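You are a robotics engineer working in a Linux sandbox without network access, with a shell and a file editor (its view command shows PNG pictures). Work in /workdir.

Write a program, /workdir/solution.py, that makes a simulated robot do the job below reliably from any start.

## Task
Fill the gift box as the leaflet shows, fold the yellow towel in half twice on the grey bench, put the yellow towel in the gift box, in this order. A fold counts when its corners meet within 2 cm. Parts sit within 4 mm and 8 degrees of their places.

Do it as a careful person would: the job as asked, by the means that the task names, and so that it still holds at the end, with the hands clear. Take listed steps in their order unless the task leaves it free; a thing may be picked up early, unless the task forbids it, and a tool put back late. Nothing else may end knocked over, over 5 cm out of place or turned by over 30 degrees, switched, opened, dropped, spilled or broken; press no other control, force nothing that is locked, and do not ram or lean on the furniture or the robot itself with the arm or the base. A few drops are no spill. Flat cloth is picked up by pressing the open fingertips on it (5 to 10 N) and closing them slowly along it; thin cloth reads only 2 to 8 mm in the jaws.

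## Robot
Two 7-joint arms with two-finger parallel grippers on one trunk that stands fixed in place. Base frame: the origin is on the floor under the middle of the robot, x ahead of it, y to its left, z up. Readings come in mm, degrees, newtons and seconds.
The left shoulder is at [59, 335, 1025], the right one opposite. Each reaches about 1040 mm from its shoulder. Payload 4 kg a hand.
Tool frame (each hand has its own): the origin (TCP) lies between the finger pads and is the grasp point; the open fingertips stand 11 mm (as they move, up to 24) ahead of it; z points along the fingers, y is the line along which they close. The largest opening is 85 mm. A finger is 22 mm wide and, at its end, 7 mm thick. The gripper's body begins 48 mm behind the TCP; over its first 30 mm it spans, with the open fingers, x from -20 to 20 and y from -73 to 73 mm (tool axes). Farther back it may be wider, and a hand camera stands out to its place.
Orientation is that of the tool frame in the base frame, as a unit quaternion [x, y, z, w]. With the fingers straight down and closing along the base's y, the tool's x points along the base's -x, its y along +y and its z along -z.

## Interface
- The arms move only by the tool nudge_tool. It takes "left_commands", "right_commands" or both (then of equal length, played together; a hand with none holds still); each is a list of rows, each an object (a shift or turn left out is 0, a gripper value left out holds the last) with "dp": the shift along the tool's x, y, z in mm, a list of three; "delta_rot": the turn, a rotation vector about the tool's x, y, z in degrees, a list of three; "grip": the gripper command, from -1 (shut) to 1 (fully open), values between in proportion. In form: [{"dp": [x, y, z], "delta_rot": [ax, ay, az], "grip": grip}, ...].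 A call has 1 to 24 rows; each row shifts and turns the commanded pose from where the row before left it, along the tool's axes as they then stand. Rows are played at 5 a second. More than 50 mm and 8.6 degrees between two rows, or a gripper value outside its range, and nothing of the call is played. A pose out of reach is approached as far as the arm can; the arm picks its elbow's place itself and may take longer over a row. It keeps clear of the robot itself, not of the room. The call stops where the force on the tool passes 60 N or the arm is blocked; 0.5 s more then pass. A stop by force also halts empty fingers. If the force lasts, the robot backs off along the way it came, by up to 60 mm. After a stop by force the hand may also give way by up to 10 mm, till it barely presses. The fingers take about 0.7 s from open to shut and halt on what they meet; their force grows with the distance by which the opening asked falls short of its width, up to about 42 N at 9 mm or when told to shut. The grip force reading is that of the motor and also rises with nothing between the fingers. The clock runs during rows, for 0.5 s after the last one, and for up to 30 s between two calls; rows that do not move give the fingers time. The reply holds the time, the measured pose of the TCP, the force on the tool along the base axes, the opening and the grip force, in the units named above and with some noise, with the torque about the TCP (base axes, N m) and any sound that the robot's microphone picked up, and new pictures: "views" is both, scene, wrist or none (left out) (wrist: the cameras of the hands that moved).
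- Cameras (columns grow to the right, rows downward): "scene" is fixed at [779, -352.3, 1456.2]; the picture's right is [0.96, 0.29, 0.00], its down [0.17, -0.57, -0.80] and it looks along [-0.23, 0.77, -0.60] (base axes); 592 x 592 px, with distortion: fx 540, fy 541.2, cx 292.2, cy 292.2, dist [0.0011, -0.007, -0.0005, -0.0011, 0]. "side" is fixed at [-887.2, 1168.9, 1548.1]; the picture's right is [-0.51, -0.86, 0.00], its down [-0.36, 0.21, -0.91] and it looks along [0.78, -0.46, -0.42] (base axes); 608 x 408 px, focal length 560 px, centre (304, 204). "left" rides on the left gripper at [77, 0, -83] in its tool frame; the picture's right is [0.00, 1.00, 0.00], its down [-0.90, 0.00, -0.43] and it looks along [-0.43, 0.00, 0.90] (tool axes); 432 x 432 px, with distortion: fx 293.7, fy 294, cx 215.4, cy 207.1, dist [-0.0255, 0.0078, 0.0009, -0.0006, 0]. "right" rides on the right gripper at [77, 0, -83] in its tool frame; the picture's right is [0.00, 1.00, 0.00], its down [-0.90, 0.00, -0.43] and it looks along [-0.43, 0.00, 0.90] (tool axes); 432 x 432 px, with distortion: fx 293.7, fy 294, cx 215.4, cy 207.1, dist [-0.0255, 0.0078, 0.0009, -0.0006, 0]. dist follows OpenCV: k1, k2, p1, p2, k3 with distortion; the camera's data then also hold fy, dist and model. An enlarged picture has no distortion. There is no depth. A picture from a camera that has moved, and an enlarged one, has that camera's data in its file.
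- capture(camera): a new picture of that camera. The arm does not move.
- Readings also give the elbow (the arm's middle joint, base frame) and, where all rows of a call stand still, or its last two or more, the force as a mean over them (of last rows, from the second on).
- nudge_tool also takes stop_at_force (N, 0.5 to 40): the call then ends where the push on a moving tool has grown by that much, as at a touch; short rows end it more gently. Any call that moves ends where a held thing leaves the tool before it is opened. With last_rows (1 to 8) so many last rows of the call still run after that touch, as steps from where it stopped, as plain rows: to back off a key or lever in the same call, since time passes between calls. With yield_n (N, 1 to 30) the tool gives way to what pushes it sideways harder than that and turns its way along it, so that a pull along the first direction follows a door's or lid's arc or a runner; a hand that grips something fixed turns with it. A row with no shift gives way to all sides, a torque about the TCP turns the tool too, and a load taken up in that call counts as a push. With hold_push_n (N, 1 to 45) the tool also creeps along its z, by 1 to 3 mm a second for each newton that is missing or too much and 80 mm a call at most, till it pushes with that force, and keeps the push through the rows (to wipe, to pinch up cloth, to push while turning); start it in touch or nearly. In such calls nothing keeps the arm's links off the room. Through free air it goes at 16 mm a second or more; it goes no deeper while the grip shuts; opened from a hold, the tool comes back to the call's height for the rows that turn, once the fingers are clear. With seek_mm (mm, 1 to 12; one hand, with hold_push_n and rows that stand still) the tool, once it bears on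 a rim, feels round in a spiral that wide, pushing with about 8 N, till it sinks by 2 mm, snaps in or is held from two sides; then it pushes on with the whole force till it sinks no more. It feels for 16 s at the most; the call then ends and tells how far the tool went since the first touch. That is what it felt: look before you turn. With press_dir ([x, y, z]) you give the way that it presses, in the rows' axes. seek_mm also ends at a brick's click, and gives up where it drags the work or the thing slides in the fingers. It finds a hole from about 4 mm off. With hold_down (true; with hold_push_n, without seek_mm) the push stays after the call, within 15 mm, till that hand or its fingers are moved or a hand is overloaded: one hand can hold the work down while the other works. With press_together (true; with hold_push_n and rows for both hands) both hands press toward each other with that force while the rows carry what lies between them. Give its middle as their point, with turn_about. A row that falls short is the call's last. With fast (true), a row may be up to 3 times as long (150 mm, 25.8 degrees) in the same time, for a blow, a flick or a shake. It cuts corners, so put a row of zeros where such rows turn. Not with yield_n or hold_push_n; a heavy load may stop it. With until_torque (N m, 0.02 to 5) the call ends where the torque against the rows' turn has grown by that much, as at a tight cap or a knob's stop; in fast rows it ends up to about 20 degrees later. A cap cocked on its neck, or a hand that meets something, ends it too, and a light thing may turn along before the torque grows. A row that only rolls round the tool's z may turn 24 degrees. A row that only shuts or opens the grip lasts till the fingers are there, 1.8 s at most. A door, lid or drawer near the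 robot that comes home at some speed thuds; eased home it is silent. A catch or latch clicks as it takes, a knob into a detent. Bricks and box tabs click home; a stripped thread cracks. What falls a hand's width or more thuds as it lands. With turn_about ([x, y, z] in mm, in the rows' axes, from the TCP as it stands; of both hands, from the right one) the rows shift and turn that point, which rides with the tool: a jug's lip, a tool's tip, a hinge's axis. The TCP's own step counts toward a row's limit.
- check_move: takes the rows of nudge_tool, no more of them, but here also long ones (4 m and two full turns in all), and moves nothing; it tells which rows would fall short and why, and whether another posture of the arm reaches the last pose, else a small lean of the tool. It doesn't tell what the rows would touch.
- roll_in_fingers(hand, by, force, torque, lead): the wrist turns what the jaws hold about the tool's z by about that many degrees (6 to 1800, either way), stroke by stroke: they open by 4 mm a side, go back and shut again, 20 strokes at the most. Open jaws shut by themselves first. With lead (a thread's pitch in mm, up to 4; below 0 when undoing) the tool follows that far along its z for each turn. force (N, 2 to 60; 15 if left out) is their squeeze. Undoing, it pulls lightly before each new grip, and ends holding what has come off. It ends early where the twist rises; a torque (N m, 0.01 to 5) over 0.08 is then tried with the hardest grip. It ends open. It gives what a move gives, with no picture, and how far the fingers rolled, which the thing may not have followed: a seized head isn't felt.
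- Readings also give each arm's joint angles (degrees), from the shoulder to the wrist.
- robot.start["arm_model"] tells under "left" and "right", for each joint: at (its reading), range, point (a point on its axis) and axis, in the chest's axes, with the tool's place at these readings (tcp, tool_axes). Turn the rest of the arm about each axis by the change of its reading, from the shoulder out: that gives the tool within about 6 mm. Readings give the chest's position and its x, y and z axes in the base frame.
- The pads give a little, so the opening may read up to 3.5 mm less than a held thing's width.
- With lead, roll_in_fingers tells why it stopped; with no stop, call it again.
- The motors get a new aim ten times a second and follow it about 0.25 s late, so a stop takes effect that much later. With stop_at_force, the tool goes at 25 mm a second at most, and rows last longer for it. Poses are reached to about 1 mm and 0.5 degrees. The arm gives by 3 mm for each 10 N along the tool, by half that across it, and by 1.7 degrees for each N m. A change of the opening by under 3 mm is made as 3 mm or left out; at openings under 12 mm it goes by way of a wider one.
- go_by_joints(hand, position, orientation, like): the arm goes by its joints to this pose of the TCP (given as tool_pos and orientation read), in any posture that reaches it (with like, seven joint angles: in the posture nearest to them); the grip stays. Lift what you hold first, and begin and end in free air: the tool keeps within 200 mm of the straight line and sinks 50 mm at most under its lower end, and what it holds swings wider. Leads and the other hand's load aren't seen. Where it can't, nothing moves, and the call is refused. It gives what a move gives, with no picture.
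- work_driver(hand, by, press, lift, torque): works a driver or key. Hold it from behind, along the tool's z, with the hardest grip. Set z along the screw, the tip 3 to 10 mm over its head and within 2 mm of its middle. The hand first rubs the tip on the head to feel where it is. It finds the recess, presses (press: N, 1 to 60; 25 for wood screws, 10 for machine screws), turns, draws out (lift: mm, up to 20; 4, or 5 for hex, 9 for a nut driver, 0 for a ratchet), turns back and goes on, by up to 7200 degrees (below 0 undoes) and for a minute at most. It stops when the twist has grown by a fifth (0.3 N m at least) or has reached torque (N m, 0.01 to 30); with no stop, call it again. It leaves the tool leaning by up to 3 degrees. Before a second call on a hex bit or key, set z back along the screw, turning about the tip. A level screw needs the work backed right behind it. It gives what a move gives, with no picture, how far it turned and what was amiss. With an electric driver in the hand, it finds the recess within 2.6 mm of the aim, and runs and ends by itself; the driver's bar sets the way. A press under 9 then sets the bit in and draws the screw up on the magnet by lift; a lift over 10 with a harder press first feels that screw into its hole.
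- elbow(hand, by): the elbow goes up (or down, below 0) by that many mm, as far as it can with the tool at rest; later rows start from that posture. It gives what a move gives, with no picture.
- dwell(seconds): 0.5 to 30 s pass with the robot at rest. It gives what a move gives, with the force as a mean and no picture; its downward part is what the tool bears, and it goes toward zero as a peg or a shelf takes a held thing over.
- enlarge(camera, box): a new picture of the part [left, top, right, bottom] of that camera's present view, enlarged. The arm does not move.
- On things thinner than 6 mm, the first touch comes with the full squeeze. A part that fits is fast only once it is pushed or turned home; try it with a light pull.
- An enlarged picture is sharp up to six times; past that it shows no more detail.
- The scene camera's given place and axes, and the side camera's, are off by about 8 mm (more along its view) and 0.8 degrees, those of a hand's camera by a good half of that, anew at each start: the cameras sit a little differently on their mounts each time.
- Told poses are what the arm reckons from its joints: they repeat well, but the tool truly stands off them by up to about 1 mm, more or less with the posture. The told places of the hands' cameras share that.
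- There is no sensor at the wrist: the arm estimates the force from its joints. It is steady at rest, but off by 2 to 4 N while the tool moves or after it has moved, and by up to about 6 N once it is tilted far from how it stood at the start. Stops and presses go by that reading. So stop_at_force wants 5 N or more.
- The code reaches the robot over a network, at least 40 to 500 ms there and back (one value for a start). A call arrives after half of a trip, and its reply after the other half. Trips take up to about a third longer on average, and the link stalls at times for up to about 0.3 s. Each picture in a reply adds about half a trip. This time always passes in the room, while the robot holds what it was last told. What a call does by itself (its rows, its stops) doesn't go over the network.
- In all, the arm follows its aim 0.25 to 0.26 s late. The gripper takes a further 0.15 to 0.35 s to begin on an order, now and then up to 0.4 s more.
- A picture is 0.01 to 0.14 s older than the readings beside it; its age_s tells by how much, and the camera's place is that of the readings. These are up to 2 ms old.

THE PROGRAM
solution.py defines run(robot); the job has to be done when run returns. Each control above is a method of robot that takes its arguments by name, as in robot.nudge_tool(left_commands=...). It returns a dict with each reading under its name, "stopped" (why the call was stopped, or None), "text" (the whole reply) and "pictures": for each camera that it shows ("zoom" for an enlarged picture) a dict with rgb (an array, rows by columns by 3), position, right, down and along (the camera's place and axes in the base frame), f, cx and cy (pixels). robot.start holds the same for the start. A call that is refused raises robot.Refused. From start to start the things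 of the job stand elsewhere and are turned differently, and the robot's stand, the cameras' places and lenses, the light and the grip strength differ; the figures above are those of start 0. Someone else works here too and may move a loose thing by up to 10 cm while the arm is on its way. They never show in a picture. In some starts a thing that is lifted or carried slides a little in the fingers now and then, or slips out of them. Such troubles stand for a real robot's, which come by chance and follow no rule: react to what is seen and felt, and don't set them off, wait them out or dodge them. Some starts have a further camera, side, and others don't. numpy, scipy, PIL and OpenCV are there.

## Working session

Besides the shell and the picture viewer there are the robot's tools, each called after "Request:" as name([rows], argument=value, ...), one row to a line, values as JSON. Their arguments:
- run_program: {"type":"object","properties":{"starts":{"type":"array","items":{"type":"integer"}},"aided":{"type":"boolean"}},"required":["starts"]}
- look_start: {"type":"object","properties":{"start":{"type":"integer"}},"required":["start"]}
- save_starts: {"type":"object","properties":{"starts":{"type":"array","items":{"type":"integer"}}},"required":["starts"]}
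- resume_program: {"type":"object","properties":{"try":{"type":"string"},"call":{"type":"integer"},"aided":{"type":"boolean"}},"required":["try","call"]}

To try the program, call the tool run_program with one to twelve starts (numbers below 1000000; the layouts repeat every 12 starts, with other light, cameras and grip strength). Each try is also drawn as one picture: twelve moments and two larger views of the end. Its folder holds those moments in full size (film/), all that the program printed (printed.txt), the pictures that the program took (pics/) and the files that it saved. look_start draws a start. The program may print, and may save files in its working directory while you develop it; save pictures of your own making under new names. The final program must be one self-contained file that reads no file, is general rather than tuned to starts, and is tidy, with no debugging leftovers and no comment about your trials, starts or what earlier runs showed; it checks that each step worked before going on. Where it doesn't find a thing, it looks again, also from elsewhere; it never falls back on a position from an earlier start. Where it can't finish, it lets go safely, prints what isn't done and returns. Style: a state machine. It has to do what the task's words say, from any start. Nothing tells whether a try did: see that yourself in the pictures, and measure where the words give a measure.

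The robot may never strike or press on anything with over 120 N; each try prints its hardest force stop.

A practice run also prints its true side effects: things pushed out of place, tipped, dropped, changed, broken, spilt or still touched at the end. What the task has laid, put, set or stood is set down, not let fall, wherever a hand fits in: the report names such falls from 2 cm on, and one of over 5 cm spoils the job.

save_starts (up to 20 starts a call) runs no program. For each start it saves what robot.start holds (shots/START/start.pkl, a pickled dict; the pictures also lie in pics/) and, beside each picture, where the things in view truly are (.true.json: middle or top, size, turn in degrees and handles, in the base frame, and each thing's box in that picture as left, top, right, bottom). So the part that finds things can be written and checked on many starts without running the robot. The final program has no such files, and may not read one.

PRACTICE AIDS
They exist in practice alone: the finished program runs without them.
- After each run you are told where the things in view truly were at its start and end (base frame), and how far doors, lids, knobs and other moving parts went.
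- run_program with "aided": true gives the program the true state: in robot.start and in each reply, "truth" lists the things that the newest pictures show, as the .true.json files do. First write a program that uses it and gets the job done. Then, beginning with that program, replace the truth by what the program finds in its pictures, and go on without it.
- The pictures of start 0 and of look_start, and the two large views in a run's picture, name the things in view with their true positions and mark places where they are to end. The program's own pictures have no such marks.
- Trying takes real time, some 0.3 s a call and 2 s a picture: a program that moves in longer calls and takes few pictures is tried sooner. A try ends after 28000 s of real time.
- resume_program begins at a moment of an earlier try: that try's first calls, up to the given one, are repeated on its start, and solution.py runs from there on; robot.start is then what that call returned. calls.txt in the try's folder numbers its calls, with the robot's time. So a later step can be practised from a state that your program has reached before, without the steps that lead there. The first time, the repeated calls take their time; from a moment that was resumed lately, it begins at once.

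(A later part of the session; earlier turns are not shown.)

Request:
run_program(starts=[132,133,134,135,136,137,138,139,140,141,142,143], aided=true)

```text
start 132: the program ran to its end; ended at 548 s after 247 calls; force stops 0; side effects: fan black on the floor; rally towel is still touched; picture: runs/052_start132/film.png
truly, at the start (base frame, mm): gift box middle [738.0, 257.0, 758.0], turned 33.0 degrees; orange souvenir cup middle [350.0, 728.0, 780.0], turned -128.0 degrees; green sticker roll middle [271.0, 662.0, 772.0], turned -164.0 degrees; purple pin box middle [140.0, 599.0, 755.0], turned -57.0 degrees; pink bead box middle [412.0, 661.0, 770.0], turned -128.0 degrees; red face paint stick middle [474.0, 711.0, 749.0], turned 45.0 degrees; blue face paint stick middle [225.0, 592.0, 784.0], turned 169.0 degrees; black face paint stick middle [307.0, 552.0, 775.0], turned -155.0 degrees; teal face paint stick middle [289.0, 747.0, 784.0], turned -62.0 degrees; yellow towel middle [533.0, 498.0, 769.0], its own corners [[469.0, 410.0, 744.0], [542.0, 488.0, 742.0], [575.0, 604.0, 756.0], [504.0, 439.0, 800.0]], 16% lying open; grey bench top [912.0, 361.0, 740.0], turned -45.0 degrees; gift box top [779.0, 284.0, 744.0], turned 33.0 degrees; keepsake board middle [308.0, 689.0, 751.0], turned -45.0 degrees
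truly, at the end (base frame, mm): gift box middle [738.0, 257.0, 758.0], turned 33.0 degrees; orange souvenir cup middle [373.0, 750.0, 780.0], turned -120.0 degrees; green sticker roll middle [271.0, 662.0, 772.0], turned -164.0 degrees; purple pin box middle [140.0, 599.0, 755.0], turned -57.0 degrees; pink bead box middle [462.0, 646.0, 750.0], turned -115.0 degrees; red face paint stick middle [474.0, 711.0, 749.0], turned 45.0 degrees; blue face paint stick middle [241.0, 632.0, 758.0], turned 3.0 degrees; black face paint stick middle [402.0, 263.0, 10.0], turned 101.0 degrees; teal face paint stick middle [311.0, 724.0, 759.0], turned 67.0 degrees; yellow towel middle [429.0, 590.0, 773.0], its own corners [[250.0, 535.0, 751.0], [601.0, 434.0, 821.0], [449.0, 466.0, 743.0], [317.0, 709.0, 794.0]], 43% lying open; grey bench top [912.0, 361.0, 740.0], turned -45.0 degrees; gift box top [779.0, 284.0, 744.0], turned 33.0 degrees; keepsake board middle [308.0, 689.0, 751.0], turned -45.0 degrees; leaflet middle [872.0, 589.0, 873.0], turned -47.0 degrees
Setback in take_ends: the towel is not in view.
time up

start 133: the program ran to its end; ended at 519 s after 239 calls; force stops 0; side effects: rally towel is still touched; picture: runs/052_start133/film.png
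truly, at the start (base frame, mm): gift box middle [783.0, 183.0, 758.0], turned -46.0 degrees; orange souvenir cup middle [462.0, 789.0, 760.0], turned -38.0 degrees; green sticker roll middle [330.0, 659.0, 772.0], turned 119.0 degrees; purple pin box middle [298.0, 603.0, 774.0], turned 140.0 degrees; pink bead box middle [378.0, 694.0, 779.0], turned -62.0 degrees; red face paint stick middle [367.0, 776.0, 775.0], turned -134.0 degrees; blue face paint stick middle [188.0, 590.0, 775.0], turned 135.0 degrees; black face paint stick middle [373.0, 600.0, 784.0], turned -135.0 degrees; teal face paint stick middle [290.0, 468.0, 775.0], turned -145.0 degrees; yellow towel middle [572.0, 416.0, 771.0], its own corners [[503.0, 330.0, 743.0], [582.0, 407.0, 743.0], [622.0, 511.0, 753.0], [535.0, 372.0, 808.0]], 17% lying open; grey bench top [948.0, 325.0, 740.0], turned -45.0 degrees; gift box top [817.0, 148.0, 744.0], turned -46.0 degrees; keepsake board middle [343.0, 633.0, 751.0], turned -45.0 degrees
truly, at the end (base frame, mm): gift box middle [783.0, 183.0, 758.0], turned -46.0 degrees; orange souvenir cup middle [462.0, 789.0, 760.0], turned -38.0 degrees; green sticker roll middle [329.0, 659.0, 772.0], turned 119.0 degrees; purple pin box middle [298.0, 603.0, 774.0], turned 140.0 degrees; pink bead box middle [413.0, 713.0, 759.0], turned -62.0 degrees; red face paint stick middle [367.0, 776.0, 775.0], turned -134.0 degrees; blue face paint stick middle [188.0, 590.0, 775.0], turned 135.0 degrees; black face paint stick middle [357.0, 646.0, 759.0], turned -28.0 degrees; teal face paint stick middle [311.0, 492.0, 750.0], turned 138.0 degrees; yellow towel middle [521.0, 409.0, 764.0], its own corners [[542.0, 403.0, 820.0], [484.0, 338.0, 743.0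], [498.0, 390.0, 743.0], [375.0, 407.0, 749.0]], 23% lying open; grey bench top [948.0, 325.0, 740.0], turned -45.0 degrees; gift box top [817.0, 148.0, 744.0], turned -46.0 degrees; leaflet middle [766.0, 615.0, 873.0], turned -48.0 degrees; keepsake board middle [343.0, 633.0, 751.0], turned -45.0 degrees
Setback in take_ends: the towel is not in view.
time up

start 134: the program ran to its end; ended at 544 s after 270 calls; force stops 0; side effects: rally towel is still touched; picture: runs/052_start134/film.png
truly, at the start (base frame, mm): gift box middle [726.0, 254.0, 758.0], turned 129.0 degrees; orange souvenir cup middle [340.0, 811.0, 780.0], turned -152.0 degrees; green sticker roll middle [185.0, 694.0, 772.0], turned 125.0 degrees; purple pin box middle [248.0, 555.0, 769.0], turned 113.0 degrees; pink bead box middle [271.0, 752.0, 779.0], turned -45.0 degrees; red face paint stick middle [354.0, 644.0, 749.0], turned 43.0 degrees; blue face paint stick middle [132.0, 625.0, 775.0], turned -73.0 degrees; black face paint stick middle [427.0, 757.0, 775.0], turned -8.0 degrees; teal face paint stick middle [285.0, 607.0, 775.0], turned 165.0 degrees; yellow towel middle [484.0, 528.0, 771.0], its own corners [[417.0, 439.0, 744.0], [492.0, 521.0, 742.0], [531.0, 625.0, 753.0], [457.0, 489.0, 812.0]], 17% lying open; grey bench top [877.0, 396.0, 740.0], turned -45.0 degrees; gift box top [695.0, 292.0, 744.0], turned 129.0 degrees; keepsake board middle [272.0, 704.0, 751.0], turned -45.0 degrees
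truly, at the end (base frame, mm): gift box middle [726.0, 254.0, 758.0], turned 129.0 degrees; orange souvenir cup middle [340.0, 811.0, 780.0], turned -152.0 degrees; green sticker roll middle [185.0, 694.0, 772.0], turned 125.0 degrees; purple pin box middle [281.0, 583.0, 755.0], turned 126.0 degrees; pink bead box middle [271.0, 752.0, 779.0], turned -45.0 degrees; red face paint stick middle [394.0, 675.0, 749.0], turned 35.0 degrees; blue face paint stick middle [132.0, 625.0, 775.0], turned -73.0 degrees; black face paint stick middle [427.0, 757.0, 775.0], turned -8.0 degrees; teal face paint stick middle [366.0, 629.0, 750.0], turned 176.0 degrees; yellow towel middle [689.0, 291.0, 757.0], its own corners [[586.0, 277.0, 769.0], [572.0, 286.0, 763.0], [573.0, 285.0, 752.0], [573.0, 273.0, 747.0]], 24% lying open; grey bench top [877.0, 396.0, 740.0], turned -45.0 degrees; gift box top [695.0, 292.0, 744.0], turned 129.0 degrees; leaflet middle [726.0, 694.0, 873.0], turned -45.0 degrees; red t-shirt middle [1127.0, 292.0, 772.0], its own corners (two of the hem, then the upper outer ends) [[1074.0, 232.0, 741.0], [1120.0, 289.0, 741.0], [1231.0, 257.0, 741.0], [1034.0, 307.0, 741.0]], the middle of its top edge [1203.0, 335.0, 745.0], 20% lying open
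Setback in take_ends: the fingers did not get hold of the towel.
time up

start 135: the program ran to its end; ended at 480 s after 282 calls; force stops 0; side effects: none; picture: runs/052_start135/film.png
truly, at the start (base frame, mm): gift box middle [767.0, 231.0, 758.0], turned 21.0 degrees; orange souvenir cup middle [382.0, 762.0, 780.0], turned 92.0 degrees; green sticker roll middle [293.0, 640.0, 772.0], turned 46.0 degrees; purple pin box middle [236.0, 613.0, 774.0], turned -42.0 degrees; pink bead box middle [419.0, 670.0, 779.0], turned -33.0 degrees; red face paint stick middle [259.0, 506.0, 775.0], turned -33.0 degrees; blue face paint stick middle [201.0, 679.0, 775.0], turned 160.0 degrees; black face paint stick middle [353.0, 682.0, 784.0], turned 58.0 degrees; teal face paint stick middle [209.0, 550.0, 775.0], turned -56.0 degrees; yellow towel middle [539.0, 490.0, 762.0], its own corners [[467.0, 407.0, 743.0], [553.0, 472.0, 743.0], [599.0, 587.0, 743.0], [392.0, 437.0, 743.0]], 29% lying open; grey bench top [912.0, 361.0, 740.0], turned -45.0 degrees; gift box top [813.0, 248.0, 744.0], turned 21.0 degrees; keepsake board middle [330.0, 666.0, 751.0], turned -42.0 degrees
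truly, at the end (base frame, mm): gift box middle [767.0, 231.0, 758.0], turned 21.0 degrees; orange souvenir cup middle [382.0, 763.0, 780.0], turned 92.0 degrees; green sticker roll middle [293.0, 641.0, 772.0], turned 46.0 degrees; purple pin box middle [237.0, 614.0, 774.0], turned -42.0 degrees; pink bead box middle [461.0, 641.0, 762.0], turned -39.0 degrees; red face paint stick middle [182.0, 534.0, 749.0], turned 175.0 degrees; blue face paint stick middle [201.0, 679.0, 775.0], turned 160.0 degrees; black face paint stick middle [387.0, 708.0, 759.0], turned 138.0 degrees; teal face paint stick middle [166.0, 572.0, 749.0], turned -5.0 degrees; yellow towel middle [826.0, 251.0, 770.0], its own corners [[902.0, 333.0, 779.0], [869.0, 356.0, 761.0], [797.0, 333.0, 747.0], [814.0, 344.0, 747.0]], 19% lying open; grey bench top [912.0, 361.0, 740.0], turned -45.0 degrees; gift box top [813.0, 248.0, 744.0], turned 21.0 degrees; keepsake board middle [331.0, 667.0, 751.0], turned -42.0 degrees
Setback in fold_once: the towel slipped from the fingers.
Setback in look_at_towel: the towel is not in view.
Setback in look_at_towel: the towel is not in view.
Setback in look_at_towel: the towel is not in view.
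Setback in look_at_towel: the towel is not in view.
Setback in look_at_towel: the towel is not in view.
Setback in look_at_towel: the towel is not in view.
Setback in look_at_towel: the towel is not in view.
Setback in look_at_towel: the towel is not in view.
Setback in look_at_towel: the towel is not in view.
Setback in look_at_towel: the towel is not in view.
Setback in look_at_towel: the towel is not in view.
Setback in look_at_towel: the towel is not in view.
Setback in look_at_towel: the towel is not in view.
Setback in look_at_towel: the towel is not in view.
Setback in look_at_towel: the towel is not in view.
Setback in look_at_towel: the towel is not in view.
Setback in look_at_towel: the towel is not in view.
Setback in look_at_towel: the towel is not in view.
Setback in look_at_towel: the towel is not in view.
Setback in look_at_towel: the towel is not in view.
Setback in look_at_towel: the towel is not in view.
Setback in look_at_towel: the towel is not in view.
Setback in look_at_towel: the towel is not in view.
Setback in look_at_towel: the towel is not in view.
Setback in look_at_towel: the towel is not in view.
Setback in look_at_towel: the towel is not in view.
Setback in look_at_towel: the towel is not in view.
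Setback in look_at_towel: the towel is not in view.
Setback in look_at_towel: the towel is not in view.
Setback in look_at_towel: the towel is not in view.
Setback in look_at_towel: the towel is not in view.
Setback in look_at_towel: the towel is not in view.
Setback in look_at_towel: the towel is not in view.
Setback in look_at_towel: the towel is not in view.
Setback in look_at_towel: the towel is not in view.
Setback in look_at_towel: the towel is not in view.
Stopped. Not done: the sticker roll is not in its place; the souvenir cup is not in its place; the bead box is not in its place; the pin box is not in its place; the blue face paint stick is not in its place; the red face paint stick is not in its place; the teal face paint stick is not in its place; the black face paint stick is not in its place; the towel is not folded twice; the towel is not in the box. Last setback: the towel is not in view.

start 136: the program ran to its end; ended at 498 s after 235 calls; force stops 0; side effects: rally towel is still touched; picture: runs/052_start136/film.png
truly, at the start (base frame, mm): gift box middle [690.0, 309.0, 758.0], turned 63.0 degrees; orange souvenir cup middle [318.0, 799.0, 780.0], turned -45.0 degrees; green sticker roll middle [223.0, 704.0, 772.0], turned -45.0 degrees; purple pin box middle [136.0, 590.0, 760.0], turned 75.0 degrees; pink bead box middle [247.0, 764.0, 779.0], turned -54.0 degrees; red face paint stick middle [335.0, 738.0, 784.0], turned 172.0 degrees; blue face paint stick middle [193.0, 564.0, 775.0], turned -151.0 degrees; black face paint stick middle [321.0, 867.0, 775.0], turned 73.0 degrees; teal face paint stick middle [276.0, 564.0, 749.0], turned -138.0 degrees; yellow towel middle [493.0, 473.0, 771.0], its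 own corners [[428.0, 383.0, 743.0], [502.0, 464.0, 743.0], [536.0, 571.0, 750.0], [463.0, 427.0, 811.0]], 17% lying open; grey bench top [877.0, 396.0, 740.0], turned -45.0 degrees; gift box top [712.0, 352.0, 744.0], turned 63.0 degrees; keepsake board middle [272.0, 704.0, 751.0], turned -45.0 degrees
truly, at the end (base frame, mm): gift box middle [690.0, 309.0, 758.0], turned 63.0 degrees; orange souvenir cup middle [319.0, 801.0, 780.0], turned -45.0 degrees; green sticker roll middle [223.0, 704.0, 772.0], turned -45.0 degrees; purple pin box middle [136.0, 590.0, 760.0], turned 49.0 degrees; pink bead box middle [247.0, 764.0, 779.0], turned -54.0 degrees; red face paint stick middle [325.0, 616.0, 750.0], turned -95.0 degrees; blue face paint stick middle [213.0, 584.0, 767.0], turned -149.0 degrees; black face paint stick middle [321.0, 867.0, 775.0], turned 73.0 degrees; teal face paint stick middle [558.0, 387.0, 750.0], turned -32.0 degrees; yellow towel middle [455.0, 583.0, 759.0], its own corners [[586.0, 447.0, 807.0], [290.0, 561.0, 743.0], [371.0, 708.0, 814.0], [424.0, 415.0, 744.0]], 47% lying open; grey bench top [877.0, 396.0, 740.0], turned -45.0 degrees; gift box top [712.0, 352.0, 744.0], turned 63.0 degrees; keepsake board middle [272.0, 704.0, 751.0], turned -45.0 degrees; leaflet middle [720.0, 724.0, 873.0], turned -47.0 degrees
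Setback in spread: the towel slipped from the fingers.
Setback in take_ends: the towel is not in view.
time up

start 137: the program ran to its end; ended at 569 s after 287 calls; force stops 0; side effects: rally towel is still touched; picture: runs/052_start137/film.png
truly, at the start (base frame, mm): gift box middle [774.0, 241.0, 758.0], turned 144.0 degrees; orange souvenir cup middle [335.0, 862.0, 760.0], turned 52.0 degrees; green sticker roll middle [252.0, 726.0, 772.0], turned -12.0 degrees; purple pin box middle [291.0, 532.0, 765.0], turned 38.0 degrees; pink bead box middle [393.0, 779.0, 779.0], turned 42.0 degrees; red face paint stick middle [262.0, 569.0, 784.0], turned 147.0 degrees; blue face paint stick middle [204.0, 655.0, 784.0], turned -140.0 degrees; black face paint stick middle [310.0, 677.0, 784.0], turned -172.0 degrees; teal face paint stick middle [282.0, 649.0, 784.0], turned 12.0 degrees; yellow towel middle [596.0, 437.0, 770.0], its own corners [[531.0, 349.0, 744.0], [603.0, 428.0, 742.0], [640.0, 538.0, 753.0], [564.0, 382.0, 802.0]], 17% lying open; grey bench top [912.0, 361.0, 740.0], turned -45.0 degrees; gift box top [735.0, 270.0, 744.0], turned 144.0 degrees; keepsake board middle [320.0, 703.0, 751.0], turned -49.0 degrees
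truly, at the end (base frame, mm): gift box middle [774.0, 241.0, 758.0], turned 144.0 degrees; orange souvenir cup middle [335.0, 862.0, 760.0], turned 52.0 degrees; green sticker roll middle [252.0, 726.0, 772.0], turned -12.0 degrees; purple pin box middle [291.0, 532.0, 765.0], turned 38.0 degrees; pink bead box middle [393.0, 779.0, 779.0], turned 42.0 degrees; red face paint stick middle [262.0, 569.0, 784.0], turned 147.0 degrees; blue face paint stick middle [204.0, 655.0, 784.0], turned -140.0 degrees; black face paint stick middle [310.0, 677.0, 784.0], turned -172.0 degrees; teal face paint stick middle [282.0, 649.0, 784.0], turned 12.0 degrees; yellow towel middle [489.0, 565.0, 767.0], its own corners [[320.0, 720.0, 828.0], [624.0, 525.0, 754.0], [626.0, 408.0, 812.0], [419.0, 513.0, 751.0]], 27% lying open; grey bench top [912.0, 361.0, 740.0], turned -45.0 degrees; gift box top [735.0, 270.0, 744.0], turned 144.0 degrees; keepsake board middle [320.0, 703.0, 751.0], turned -49.0 degrees; leaflet middle [810.0, 646.0, 873.0], turned -37.0 degrees
Setback in take_ends: a move was cut short (stopped in row 5 (left hand): the held thing left the tool; the commanded pose is now the measured one).
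Setback in take_ends: the towel is not in view.
Setback in take_ends: the towel is not in view.
time up

start 138: the program ran to its end; ended at 497 s after 244 calls; force stops 0; side effects: rally towel is still touched; picture: runs/052_start138/film.png
truly, at the start (base frame, mm): gift box middle [789.0, 216.0, 758.0], turned -25.0 degrees; orange souvenir cup middle [339.0, 776.0, 780.0], turned -46.0 degrees; green sticker roll middle [250.0, 517.0, 769.0], turned -98.0 degrees; purple pin box middle [160.0, 648.0, 769.0], turned 123.0 degrees; pink bead box middle [252.0, 732.0, 770.0], turned -144.0 degrees; red face paint stick middle [354.0, 596.0, 775.0], turned -43.0 degrees; blue face paint stick middle [387.0, 803.0, 775.0], turned 23.0 degrees; black face paint stick middle [206.0, 610.0, 784.0], turned 1.0 degrees; teal face paint stick middle [270.0, 652.0, 784.0], turned 172.0 degrees; yellow towel middle [574.0, 469.0, 771.0], its own corners [[502.0, 385.0, 743.0], [583.0, 461.0, 742.0], [628.0, 563.0, 753.0], [544.0, 427.0, 815.0]], 17% lying open; grey bench top [912.0, 361.0, 740.0], turned -45.0 degrees; gift box top [833.0, 195.0, 744.0], turned -25.0 degrees; keepsake board middle [308.0, 668.0, 751.0], turned -45.0 degrees
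truly, at the end (base frame, mm): gift box middle [789.0, 216.0, 758.0], turned -25.0 degrees; orange souvenir cup middle [339.0, 776.0, 780.0], turned -46.0 degrees; green sticker roll middle [303.0, 534.0, 761.0], turned -78.0 degrees; purple pin box middle [160.0, 648.0, 769.0], turned 123.0 degrees; pink bead box middle [252.0, 732.0, 770.0], turned -144.0 degrees; red face paint stick middle [560.0, 309.0, 750.0], turned -59.0 degrees; blue face paint stick middle [387.0, 803.0, 775.0], turned 23.0 degrees; black face paint stick middle [206.0, 610.0, 784.0], turned 1.0 degrees; teal face paint stick middle [270.0, 652.0, 784.0], turned 172.0 degrees; yellow towel middle [368.0, 451.0, 1105.0], its own corners [[480.0, 418.0, 975.0], [192.0, 606.0, 1191.0], [315.0, 531.0, 969.0], [513.0, 276.0, 1176.0]], 21% lying open; grey bench top [912.0, 361.0, 740.0], turned -45.0 degrees; gift box top [833.0, 195.0, 744.0], turned -25.0 degrees
time up

start 139: the program ran to its end; ended at 509 s after 262 calls; force stops 0; side effects: rally towel is still touched; picture: runs/052_start139/film.png
truly, at the start (base frame, mm): gift box middle [801.0, 200.0, 758.0], turned 21.0 degrees; orange souvenir cup middle [403.0, 741.0, 780.0], turned 19.0 degrees; green sticker roll middle [260.0, 683.0, 772.0], turned 124.0 degrees; purple pin box middle [241.0, 570.0, 774.0], turned 32.0 degrees; pink bead box middle [266.0, 771.0, 762.0], turned -60.0 degrees; red face paint stick middle [342.0, 694.0, 784.0], turned 150.0 degrees; blue face paint stick middle [366.0, 618.0, 784.0], turned 99.0 degrees; black face paint stick middle [458.0, 719.0, 784.0], turned 56.0 degrees; teal face paint stick middle [319.0, 797.0, 775.0], turned 48.0 degrees; yellow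 towel middle [573.0, 432.0, 770.0], its own corners [[514.0, 338.0, 743.0], [583.0, 424.0, 742.0], [613.0, 537.0, 754.0], [545.0, 387.0, 810.0]], 17% lying open; grey bench top [912.0, 361.0, 740.0], turned -45.0 degrees; gift box top [846.0, 217.0, 744.0], turned 21.0 degrees; keepsake board middle [326.0, 662.0, 751.0], turned -41.0 degrees
truly, at the end (base frame, mm): gift box middle [801.0, 200.0, 758.0], turned 21.0 degrees; orange souvenir cup middle [403.0, 741.0, 780.0], turned 19.0 degrees; green sticker roll middle [260.0, 683.0, 772.0], turned 124.0 degrees; purple pin box middle [241.0, 570.0, 774.0], turned 32.0 degrees; pink bead box middle [266.0, 771.0, 762.0], turned -60.0 degrees; red face paint stick middle [310.0, 657.0, 759.0], turned 139.0 degrees; blue face paint stick middle [518.0, 441.0, 750.0], turned -52.0 degrees; black face paint stick middle [458.0, 719.0, 784.0], turned 56.0 degrees; teal face paint stick middle [319.0, 797.0, 775.0], turned 48.0 degrees; yellow towel middle [469.0, 420.0, 794.0], its own corners [[365.0, 389.0, 743.0], [388.0, 391.0, 757.0], [481.0, 297.0, 774.0], [386.0, 404.0, 750.0]], 20% lying open; grey bench top [912.0, 361.0, 740.0], turned -45.0 degrees; gift box top [846.0, 217.0, 744.0], turned 21.0 degrees; keepsake board middle [326.0, 662.0, 751.0], turned -41.0 degrees; leaflet middle [811.0, 645.0, 873.0], turned -44.0 degrees
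time up

start 140: the program ran to its end; ended at 529 s after 315 calls; force stops 0; side effects: none; picture: runs/052_start140/film.png
truly, at the start (base frame, mm): gift box middle [751.0, 259.0, 758.0], turned -46.0 degrees; orange souvenir cup middle [234.0, 788.0, 780.0], turned 53.0 degrees; green sticker roll middle [223.0, 612.0, 767.0], turned -132.0 degrees; purple pin box middle [62.0, 738.0, 755.0], turned 28.0 degrees; pink bead box middle [412.0, 775.0, 750.0], turned -128.0 degrees; red face paint stick middle [292.0, 803.0, 784.0], turned -46.0 degrees; blue face paint stick middle [151.0, 659.0, 784.0], turned -165.0 degrees; black face paint stick middle [273.0, 844.0, 784.0], turned 166.0 degrees; teal face paint stick middle [165.0, 761.0, 784.0], turned 3.0 degrees; yellow towel middle [505.0, 584.0, 770.0], its own corners [[443.0, 493.0, 743.0], [511.0, 575.0, 742.0], [542.0, 687.0, 759.0], [481.0, 528.0, 803.0]], 17% lying open; grey bench top [841.0, 431.0, 740.0], turned -45.0 degrees; gift box top [785.0, 223.0, 744.0], turned -46.0 degrees; keepsake board middle [232.0, 744.0, 751.0], turned -45.0 degrees
truly, at the end (base frame, mm): gift box middle [751.0, 259.0, 758.0], turned -46.0 degrees; orange souvenir cup middle [234.0, 788.0, 780.0], turned 53.0 degrees; green sticker roll middle [223.0, 612.0, 767.0], turned -132.0 degrees; purple pin box middle [62.0, 738.0, 755.0], turned 28.0 degrees; pink bead box middle [412.0, 775.0, 750.0], turned -128.0 degrees; red face paint stick middle [292.0, 803.0, 784.0], turned -46.0 degrees; blue face paint stick middle [151.0, 659.0, 784.0], turned -165.0 degrees; black face paint stick middle [273.0, 844.0, 784.0], turned 166.0 degrees; teal face paint stick middle [165.0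, 761.0, 784.0], turned 3.0 degrees; yellow towel middle [787.0, 229.0, 766.0], its own corners [[726.0, 173.0, 758.0], [704.0, 169.0, 781.0], [676.0, 199.0, 747.0], [665.0, 206.0, 750.0]], 22% lying open; grey bench top [841.0, 431.0, 740.0], turned -45.0 degrees; gift box top [785.0, 223.0, 744.0], turned -46.0 degrees
Setback in take_ends: the fingers did not get hold of the towel.
Setback in look_at_towel: the towel is not in view.
Setback in look_at_towel: the towel is not in view.
Setback in look_at_towel: the towel is not in view.
Setback in look_at_towel: the towel is not in view.
Setback in look_at_towel: the towel is not in view.
Setback in look_at_towel: the towel is not in view.
Setback in look_at_towel: the towel is not in view.
Setback in look_at_towel: the towel is not in view.
Setback in look_at_towel: the towel is not in view.
Setback in look_at_towel: the towel is not in view.
Setback in look_at_towel: the towel is not in view.
Setback in look_at_towel: the towel is not in view.
Setback in look_at_towel: the towel is not in view.
Setback in look_at_towel: the towel is not in view.
Setback in look_at_towel: the towel is not in view.
Setback in look_at_towel: the towel is not in view.
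Setback in look_at_towel: the towel is not in view.
Setback in look_at_towel: the towel is not in view.
Setback in look_at_towel: the towel is not in view.
Setback in look_at_towel: the towel is not in view.
Setback in look_at_towel: the towel is not in view.
Setback in look_at_towel: the towel is not in view.
Setback in look_at_towel: the towel is not in view.
Setback in look_at_towel: the towel is not in view.
Setback in look_at_towel: the towel is not in view.
Setback in look_at_towel: the towel is not in view.
Setback in look_at_towel: the towel is not in view.
Setback in look_at_towel: the towel is not in view.
Setback in look_at_towel: the towel is not in view.
Setback in look_at_towel: the towel is not in view.
Setback in look_at_towel: the towel is not in view.
Setback in look_at_towel: the towel is not in view.
Setback in look_at_towel: the towel is not in view.
Setback in look_at_towel: the towel is not in view.
Setback in look_at_towel: the towel is not in view.
Setback in look_at_towel: the towel is not in view.
Stopped. Not done: the sticker roll is not in its place; the souvenir cup is not in its place; the bead box is not in its place; the pin box is not in its place; the blue face paint stick is not in its place; the red face paint stick is not in its place; the teal face paint stick is not in its place; the black face paint stick is not in its place; the towel is not folded twice; the towel is not in the box. Last setback: the towel is not in view.

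start 141: the program ran to its end; ended at 514 s after 230 calls; force stops 0; side effects: rally towel is still touched; picture: runs/052_start141/film.png
truly, at the start (base frame, mm): gift box middle [772.0, 237.0, 758.0], turned 106.0 degrees; orange souvenir cup middle [342.0, 820.0, 760.0], turned 36.0 degrees; green sticker roll middle [325.0, 662.0, 772.0], turned -30.0 degrees; purple pin box middle [260.0, 511.0, 760.0], turned 68.0 degrees; pink bead box middle [186.0, 641.0, 750.0], turned 77.0 degrees; red face paint stick middle [322.0, 498.0, 775.0], turned -33.0 degrees; blue face paint stick middle [445.0, 617.0, 775.0], turned -22.0 degrees; black face paint stick middle [476.0, 648.0, 775.0], turned 98.0 degrees; teal face paint stick middle [441.0, 729.0, 784.0], turned 140.0 degrees; yellow towel middle [574.0, 446.0, 762.0], its own corners [[506.0, 364.0, 743.0], [589.0, 430.0, 743.0], [626.0, 549.0, 743.0], [438.0, 376.0, 743.0]], 28% lying open; grey bench top [948.0, 325.0, 740.0], turned -45.0 degrees; gift box top [758.0, 284.0, 744.0], turned 106.0 degrees; keepsake board middle [359.0, 660.0, 751.0], turned -45.0 degrees
truly, at the end (base frame, mm): gift box middle [772.0, 237.0, 758.0], turned 106.0 degrees; orange souvenir cup middle [342.0, 820.0, 760.0], turned 36.0 degrees; green sticker roll middle [325.0, 662.0, 772.0], turned -30.0 degrees; purple pin box middle [260.0, 511.0, 760.0], turned -110.0 degrees; pink bead box middle [186.0, 641.0, 750.0], turned 77.0 degrees; red face paint stick middle [593.0, 343.0, 749.0], turned -47.0 degrees; blue face paint stick middle [597.0, 379.0, 749.0], turned 103.0 degrees; black face paint stick middle [535.0, 614.0, 750.0], turned 115.0 degrees; teal face paint stick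 middle [441.0, 729.0, 784.0], turned 140.0 degrees; yellow towel middle [543.0, 529.0, 793.0], its own corners [[396.0, 460.0, 743.0], [581.0, 592.0, 939.0], [613.0, 647.0, 773.0], [360.0, 430.0, 748.0]], 30% lying open; grey bench top [948.0, 325.0, 740.0], turned -45.0 degrees; gift box top [758.0, 284.0, 744.0], turned 106.0 degrees; keepsake board middle [359.0, 660.0, 751.0], turned -45.0 degrees; leaflet middle [823.0, 632.0, 873.0], turned -43.0 degrees
truly, parts that move: teal mailer right front ear turns from 90 (shut) to 0 (open) degrees: -0 at the start, -0 to -0 on the way, -0 at the end; teal mailer front wall turns from 90 (shut) to 0 (open) degrees: 0 at the start, 0 to 0 on the way, 0 at the end; teal mailer left front ear turns from 90 (shut) to 0 (open) degrees: -0 at the start, -0 to -0 on the way, -0 at the end
Setback in spread: the towel slipped from the fingers.
Setback in take_ends: the fingers did not get hold of the towel.
time up

start 142: the program ran to its end; ended at 559 s after 222 calls; force stops 0; side effects: rally towel is still touched; picture: runs/052_start142/film.png
truly, at the start (base frame, mm): gift box middle [808.0, 240.0, 758.0], turned 45.0 degrees; orange souvenir cup middle [256.0, 867.0, 760.0], turned 40.0 degrees; green sticker roll middle [230.0, 715.0, 772.0], turned -43.0 degrees; purple pin box middle [277.0, 582.0, 769.0], turned -12.0 degrees; pink bead box middle [276.0, 765.0, 779.0], turned -43.0 degrees; red face paint stick middle [233.0, 647.0, 784.0], turned 26.0 degrees; blue face paint stick middle [314.0, 684.0, 784.0], turned 42.0 degrees; black face paint stick middle [279.0, 480.0, 775.0], turned 17.0 degrees; teal face paint stick middle [139.0, 621.0, 775.0], turned 68.0 degrees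; yellow towel middle [487.0, 526.0, 766.0], its own corners [[408.0, 451.0, 743.0], [499.0, 510.0, 743.0], [544.0, 625.0, 743.0], [431.0, 536.0, 803.0]], 23% lying open; grey bench top [877.0, 396.0, 740.0], turned -45.0 degrees; gift box top [843.0, 275.0, 744.0], turned 45.0 degrees; keepsake board middle [279.0, 717.0, 751.0], turned -43.0 degrees
truly, at the end (base frame, mm): gift box middle [808.0, 240.0, 758.0], turned 45.0 degrees; orange souvenir cup middle [256.0, 867.0, 760.0], turned 40.0 degrees; green sticker roll middle [230.0, 715.0, 772.0], turned -43.0 degrees; purple pin box middle [277.0, 582.0, 769.0], turned -12.0 degrees; pink bead box middle [276.0, 765.0, 779.0], turned -43.0 degrees; red face paint stick middle [233.0, 647.0, 784.0], turned 26.0 degrees; blue face paint stick middle [314.0, 684.0, 784.0], turned 42.0 degrees; black face paint stick middle [279.0, 480.0, 775.0], turned 17.0 degrees; teal face paint stick middle [139.0, 621.0, 775.0], turned 68.0 degrees; yellow towel middle [420.0, 408.0, 1141.0], its own corners [[542.0, 236.0, 1177.0], [409.0, 379.0, 1145.0], [280.0, 496.0, 1043.0], [532.0, 312.0, 1012.0]], 15% lying open; grey bench top [877.0, 396.0, 740.0], turned -45.0 degrees; gift box top [843.0, 275.0, 744.0], turned 45.0 degrees
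truly, parts that move: teal mailer front wall turns from 90 (shut) to 0 (open) degrees: 0 at the start, 0 to 0 on the way, 0 at the end; teal mailer right front ear turns from 90 (shut) to 0 (open) degrees: -0 at the start, -0 to -0 on the way, -0 at the end
Setback in take_ends: no end of the towel lies free.
time up

start 143: the program ran to its end; ended at 419 s after 237 calls; force stops 0; side effects: none; picture: runs/052_start143/film.png
truly, at the start (base frame, mm): gift box middle [779.0, 220.0, 758.0], turned -64.0 degrees; orange souvenir cup middle [392.0, 849.0, 760.0], turned -36.0 degrees; green sticker roll middle [289.0, 659.0, 772.0], turned 95.0 degrees; purple pin box middle [184.0, 628.0, 774.0], turned 23.0 degrees; pink bead box middle [306.0, 739.0, 779.0], turned 66.0 degrees; red face paint stick middle [282.0, 524.0, 775.0], turned 168.0 degrees; blue face paint stick middle [227.0, 738.0, 749.0], turned -135.0 degrees; black face paint stick middle [339.0, 587.0, 775.0], turned 5.0 degrees; teal face paint stick middle [198.0, 572.0, 775.0], turned -67.0 degrees; yellow towel middle [626.0, 504.0, 764.0], its own corners [[586.0, 402.0, 743.0], [643.0, 500.0, 743.0], [635.0, 616.0, 743.0], [537.0, 401.0, 743.0]], 26% lying open; grey bench top [912.0, 361.0, 740.0], turned -45.0 degrees; gift box top [801.0, 176.0, 744.0], turned -64.0 degrees; keepsake board middle [308.0, 668.0, 751.0], turned -45.0 degrees
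truly, at the end (base frame, mm): gift box middle [779.0, 220.0, 758.0], turned -64.0 degrees; orange souvenir cup middle [392.0, 849.0, 760.0], turned -36.0 degrees; green sticker roll middle [289.0, 659.0, 772.0], turned 95.0 degrees; purple pin box middle [184.0, 628.0, 774.0], turned 23.0 degrees; pink bead box middle [306.0, 739.0, 779.0], turned 66.0 degrees; red face paint stick middle [306.0, 555.0, 749.0], turned 131.0 degrees; blue face paint stick middle [227.0, 738.0, 749.0], turned -135.0 degrees; black face paint stick middle [318.0, 533.0, 750.0], turned -54.0 degrees; teal face paint stick middle [198.0, 572.0, 775.0], turned -67.0 degrees; yellow towel middle [796.0, 202.0, 768.0], its own corners [[675.0, 213.0, 751.0], [774.0, 203.0, 780.0], [690.0, 190.0, 747.0], [681.0, 208.0, 747.0]], 21% lying open; grey bench top [912.0, 361.0, 740.0], turned -45.0 degrees; gift box top [801.0, 176.0, 744.0], turned -64.0 degrees; keepsake board middle [308.0, 668.0, 751.0], turned -45.0 degrees
Setback in look_at_towel: the towel is not in view.
Setback in look_at_towel: the towel is not in view.
Setback in look_at_towel: the towel is not in view.
Setback in look_at_towel: the towel is not in view.
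Setback in look_at_towel: the towel is not in view.
Setback in look_at_towel: the towel is not in view.
Setback in look_at_towel: the towel is not in view.
Setback in look_at_towel: the towel is not in view.
Setback in look_at_towel: the towel is not in view.
Setback in look_at_towel: the towel is not in view.
Setback in look_at_towel: the towel is not in view.
Setback in look_at_towel: the towel is not in view.
Setback in look_at_towel: the towel is not in view.
Setback in look_at_towel: the towel is not in view.
Setback in look_at_towel: the towel is not in view.
Setback in look_at_towel: the towel is not in view.
Setback in look_at_towel: the towel is not in view.
Setback in look_at_towel: the towel is not in view.
Setback in look_at_towel: the towel is not in view.
Setback in look_at_towel: the towel is not in view.
Setback in look_at_towel: the towel is not in view.
Setback in look_at_towel: the towel is not in view.
Setback in look_at_towel: the towel is not in view.
Setback in look_at_towel: the towel is not in view.
Setback in look_at_towel: the towel is not in view.
Setback in look_at_towel: the towel is not in view.
Setback in look_at_towel: the towel is not in view.
Setback in look_at_towel: the towel is not in view.
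Setback in look_at_towel: the towel is not in view.
Setback in look_at_towel: the towel is not in view.
Setback in look_at_towel: the towel is not in view.
Setback in look_at_towel: the towel is not in view.
Setback in look_at_towel: the towel is not in view.
Setback in look_at_towel: the towel is not in view.
Setback in look_at_towel: the towel is not in view.
Setback in look_at_towel: the towel is not in view.
Setback in look_at_towel: the towel is not in view.
Stopped. Not done: the sticker roll is not in its place; the souvenir cup is not in its place; the bead box is not in its place; the pin box is not in its place; the blue face paint stick is not in its place; the red face paint stick is not in its place; the teal face paint stick is not in its place; the black face paint stick is not in its place; the towel is not folded twice; the towel is not in the box. Last setback: the towel is not in view.
```

```bash
cd /workdir/dev; ls; cat rounds lo lg mj; wc -l m_*.py; ls -d /workdir/*/ | tail -5; ls /workdir
```

```text
cc
cl
d_exp.py
d_lim.py
d_rec.py
d_towel.py
e20.py
e21.py
e22.py
e23.py
e30.py
e31.py
e32.py
e40.py
ed.py
fake.py
final.py
fits030.pkl
fits030b.pkl
fits030c.pkl
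k.py
lg
lib.py
lo
m_box.py
m_cloth.py
m_col.py
m_geo.py
m_hand.py
m_head.py
m_job.py
m_job1.py
m_kin.py
m_out.py
m_pack.py
m_part.py
m_plan.py
m_rig.py
mj
mk
mont.py
mounts029.pkl
mounts030.pkl
mx
pk
rounds
t_49.py
t_A.py
t_L.py
t_W.py
t_b.py
t_b2.py
t_bite.py
t_bite2.py
t_bite3.py
t_bk.py
t_blk.py
t_blk2.py
t_blk3.py
t_c.py
t_c2.py
t_c3.py
t_cal9.py
t_carry.py
t_chk.py
t_cup.py
t_cup2.py
t_cv.py
t_d.py
t_d2.py
t_drift.py
t_f.py
t_f2.py
t_f3.py
t_fb.py
t_feas.py
t_feas2.py
t_fl.py
t_flip.py
t_fold.py
t_fold2.py
t_fold3.py
t_fold4.py
t_fold5.py
t_fold6.py
t_g.py
t_g2.py
t_gj.py
t_h.py
t_h2.py
t_h3.py
t_hem.py
t_hh.py
t_hh2.py
t_hh3.py
t_hh4.py
t_j.py
t_l.py
t_last.py
t_lat.py
t_lat2.py
t_lay.py
t_lay2.py
t_m.py
t_m2.py
t_mc.py
t_nc.py
t_ne.py
t_once.py
t_p.py
t_pp.py
t_q.py
t_q2.py
t_rc.py
t_s.py
t_s2.py
t_st.py
t_sw.py
t_tab.py
t_tm.py
t_tm2.py
t_top.py
t_v.py
t_ways.py
t_wb.py
x1.py
x2.py
x3.py
x4.py
x60.py
x_base.py
#!/bin/bash
for d in $(ls -d /workdir/runs/$1); do echo -n "== ${d: -3}"; grep 'STATE\|TAUT\|PINCH\|TROUBLE' $d/log.txt | sed -n '/find_lane/,/fold_once/p' | awk '{ if ($3=="STATE") {if ($4=="take_ends") printf " | %s", $1; if ($4=="fold_once") printf " OK"} else if ($3=="TAUT") printf " T%d", $5; else if ($3=="PINCH") {c=$0; match(c,/ c[0-9]\[/); printf " %s%s", substr($4,1,1), substr(c,RSTART+2,1)} else printf " !"}'; echo; done
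#!/bin/bash
# lo RUNDIR from to [width] [drop-pattern]: notes of one try between two call numbers
awk -v a=$2 -v b=$3 '{n=substr($1,2)+0} n>=a && n<=b' /workdir/runs/$1/log.txt | grep -v '  \. \|stops so far\|STATE' | grep -v "${5:-zzzz}" | sed 's/\.0\b//g; s/, /,/g' | cut -c1-${4:-170}
#!/bin/bash
r=$1; shift; cd /workdir
for d in $(ls -d runs/${r}_*); do echo == $d; grep -v '  \. \|^  File\|^    \|^$\|^Traceback' $d/log.txt | grep "${1:-.}" | sed 's/\.0\b//g; s/, /,/g' | cut -c1-${2:-170}; done
#!/bin/sh
# dev build of the whole job; extra files (overrides) go after m_job.py
/workdir/dev/mk m_col.py m_out.py m_box.py m_part.py m_hand.py m_plan.py m_pack.py m_cloth.py m_job.py "$@"
   119 m_box.py
   478 m_cloth.py
    91 m_col.py
   109 m_geo.py
    50 m_hand.py
     7 m_head.py
   267 m_job.py
    92 m_job1.py
   112 m_kin.py
   142 m_out.py
   346 m_pack.py
   417 m_part.py
   140 m_plan.py
   254 m_rig.py
  2624 total
/workdir/pics/
/workdir/runs/
/workdir/shots/
/workdir/start0/
/workdir/v/
__pycache__
dev
old
pics
runs
shots
solution.py
start0
v
```

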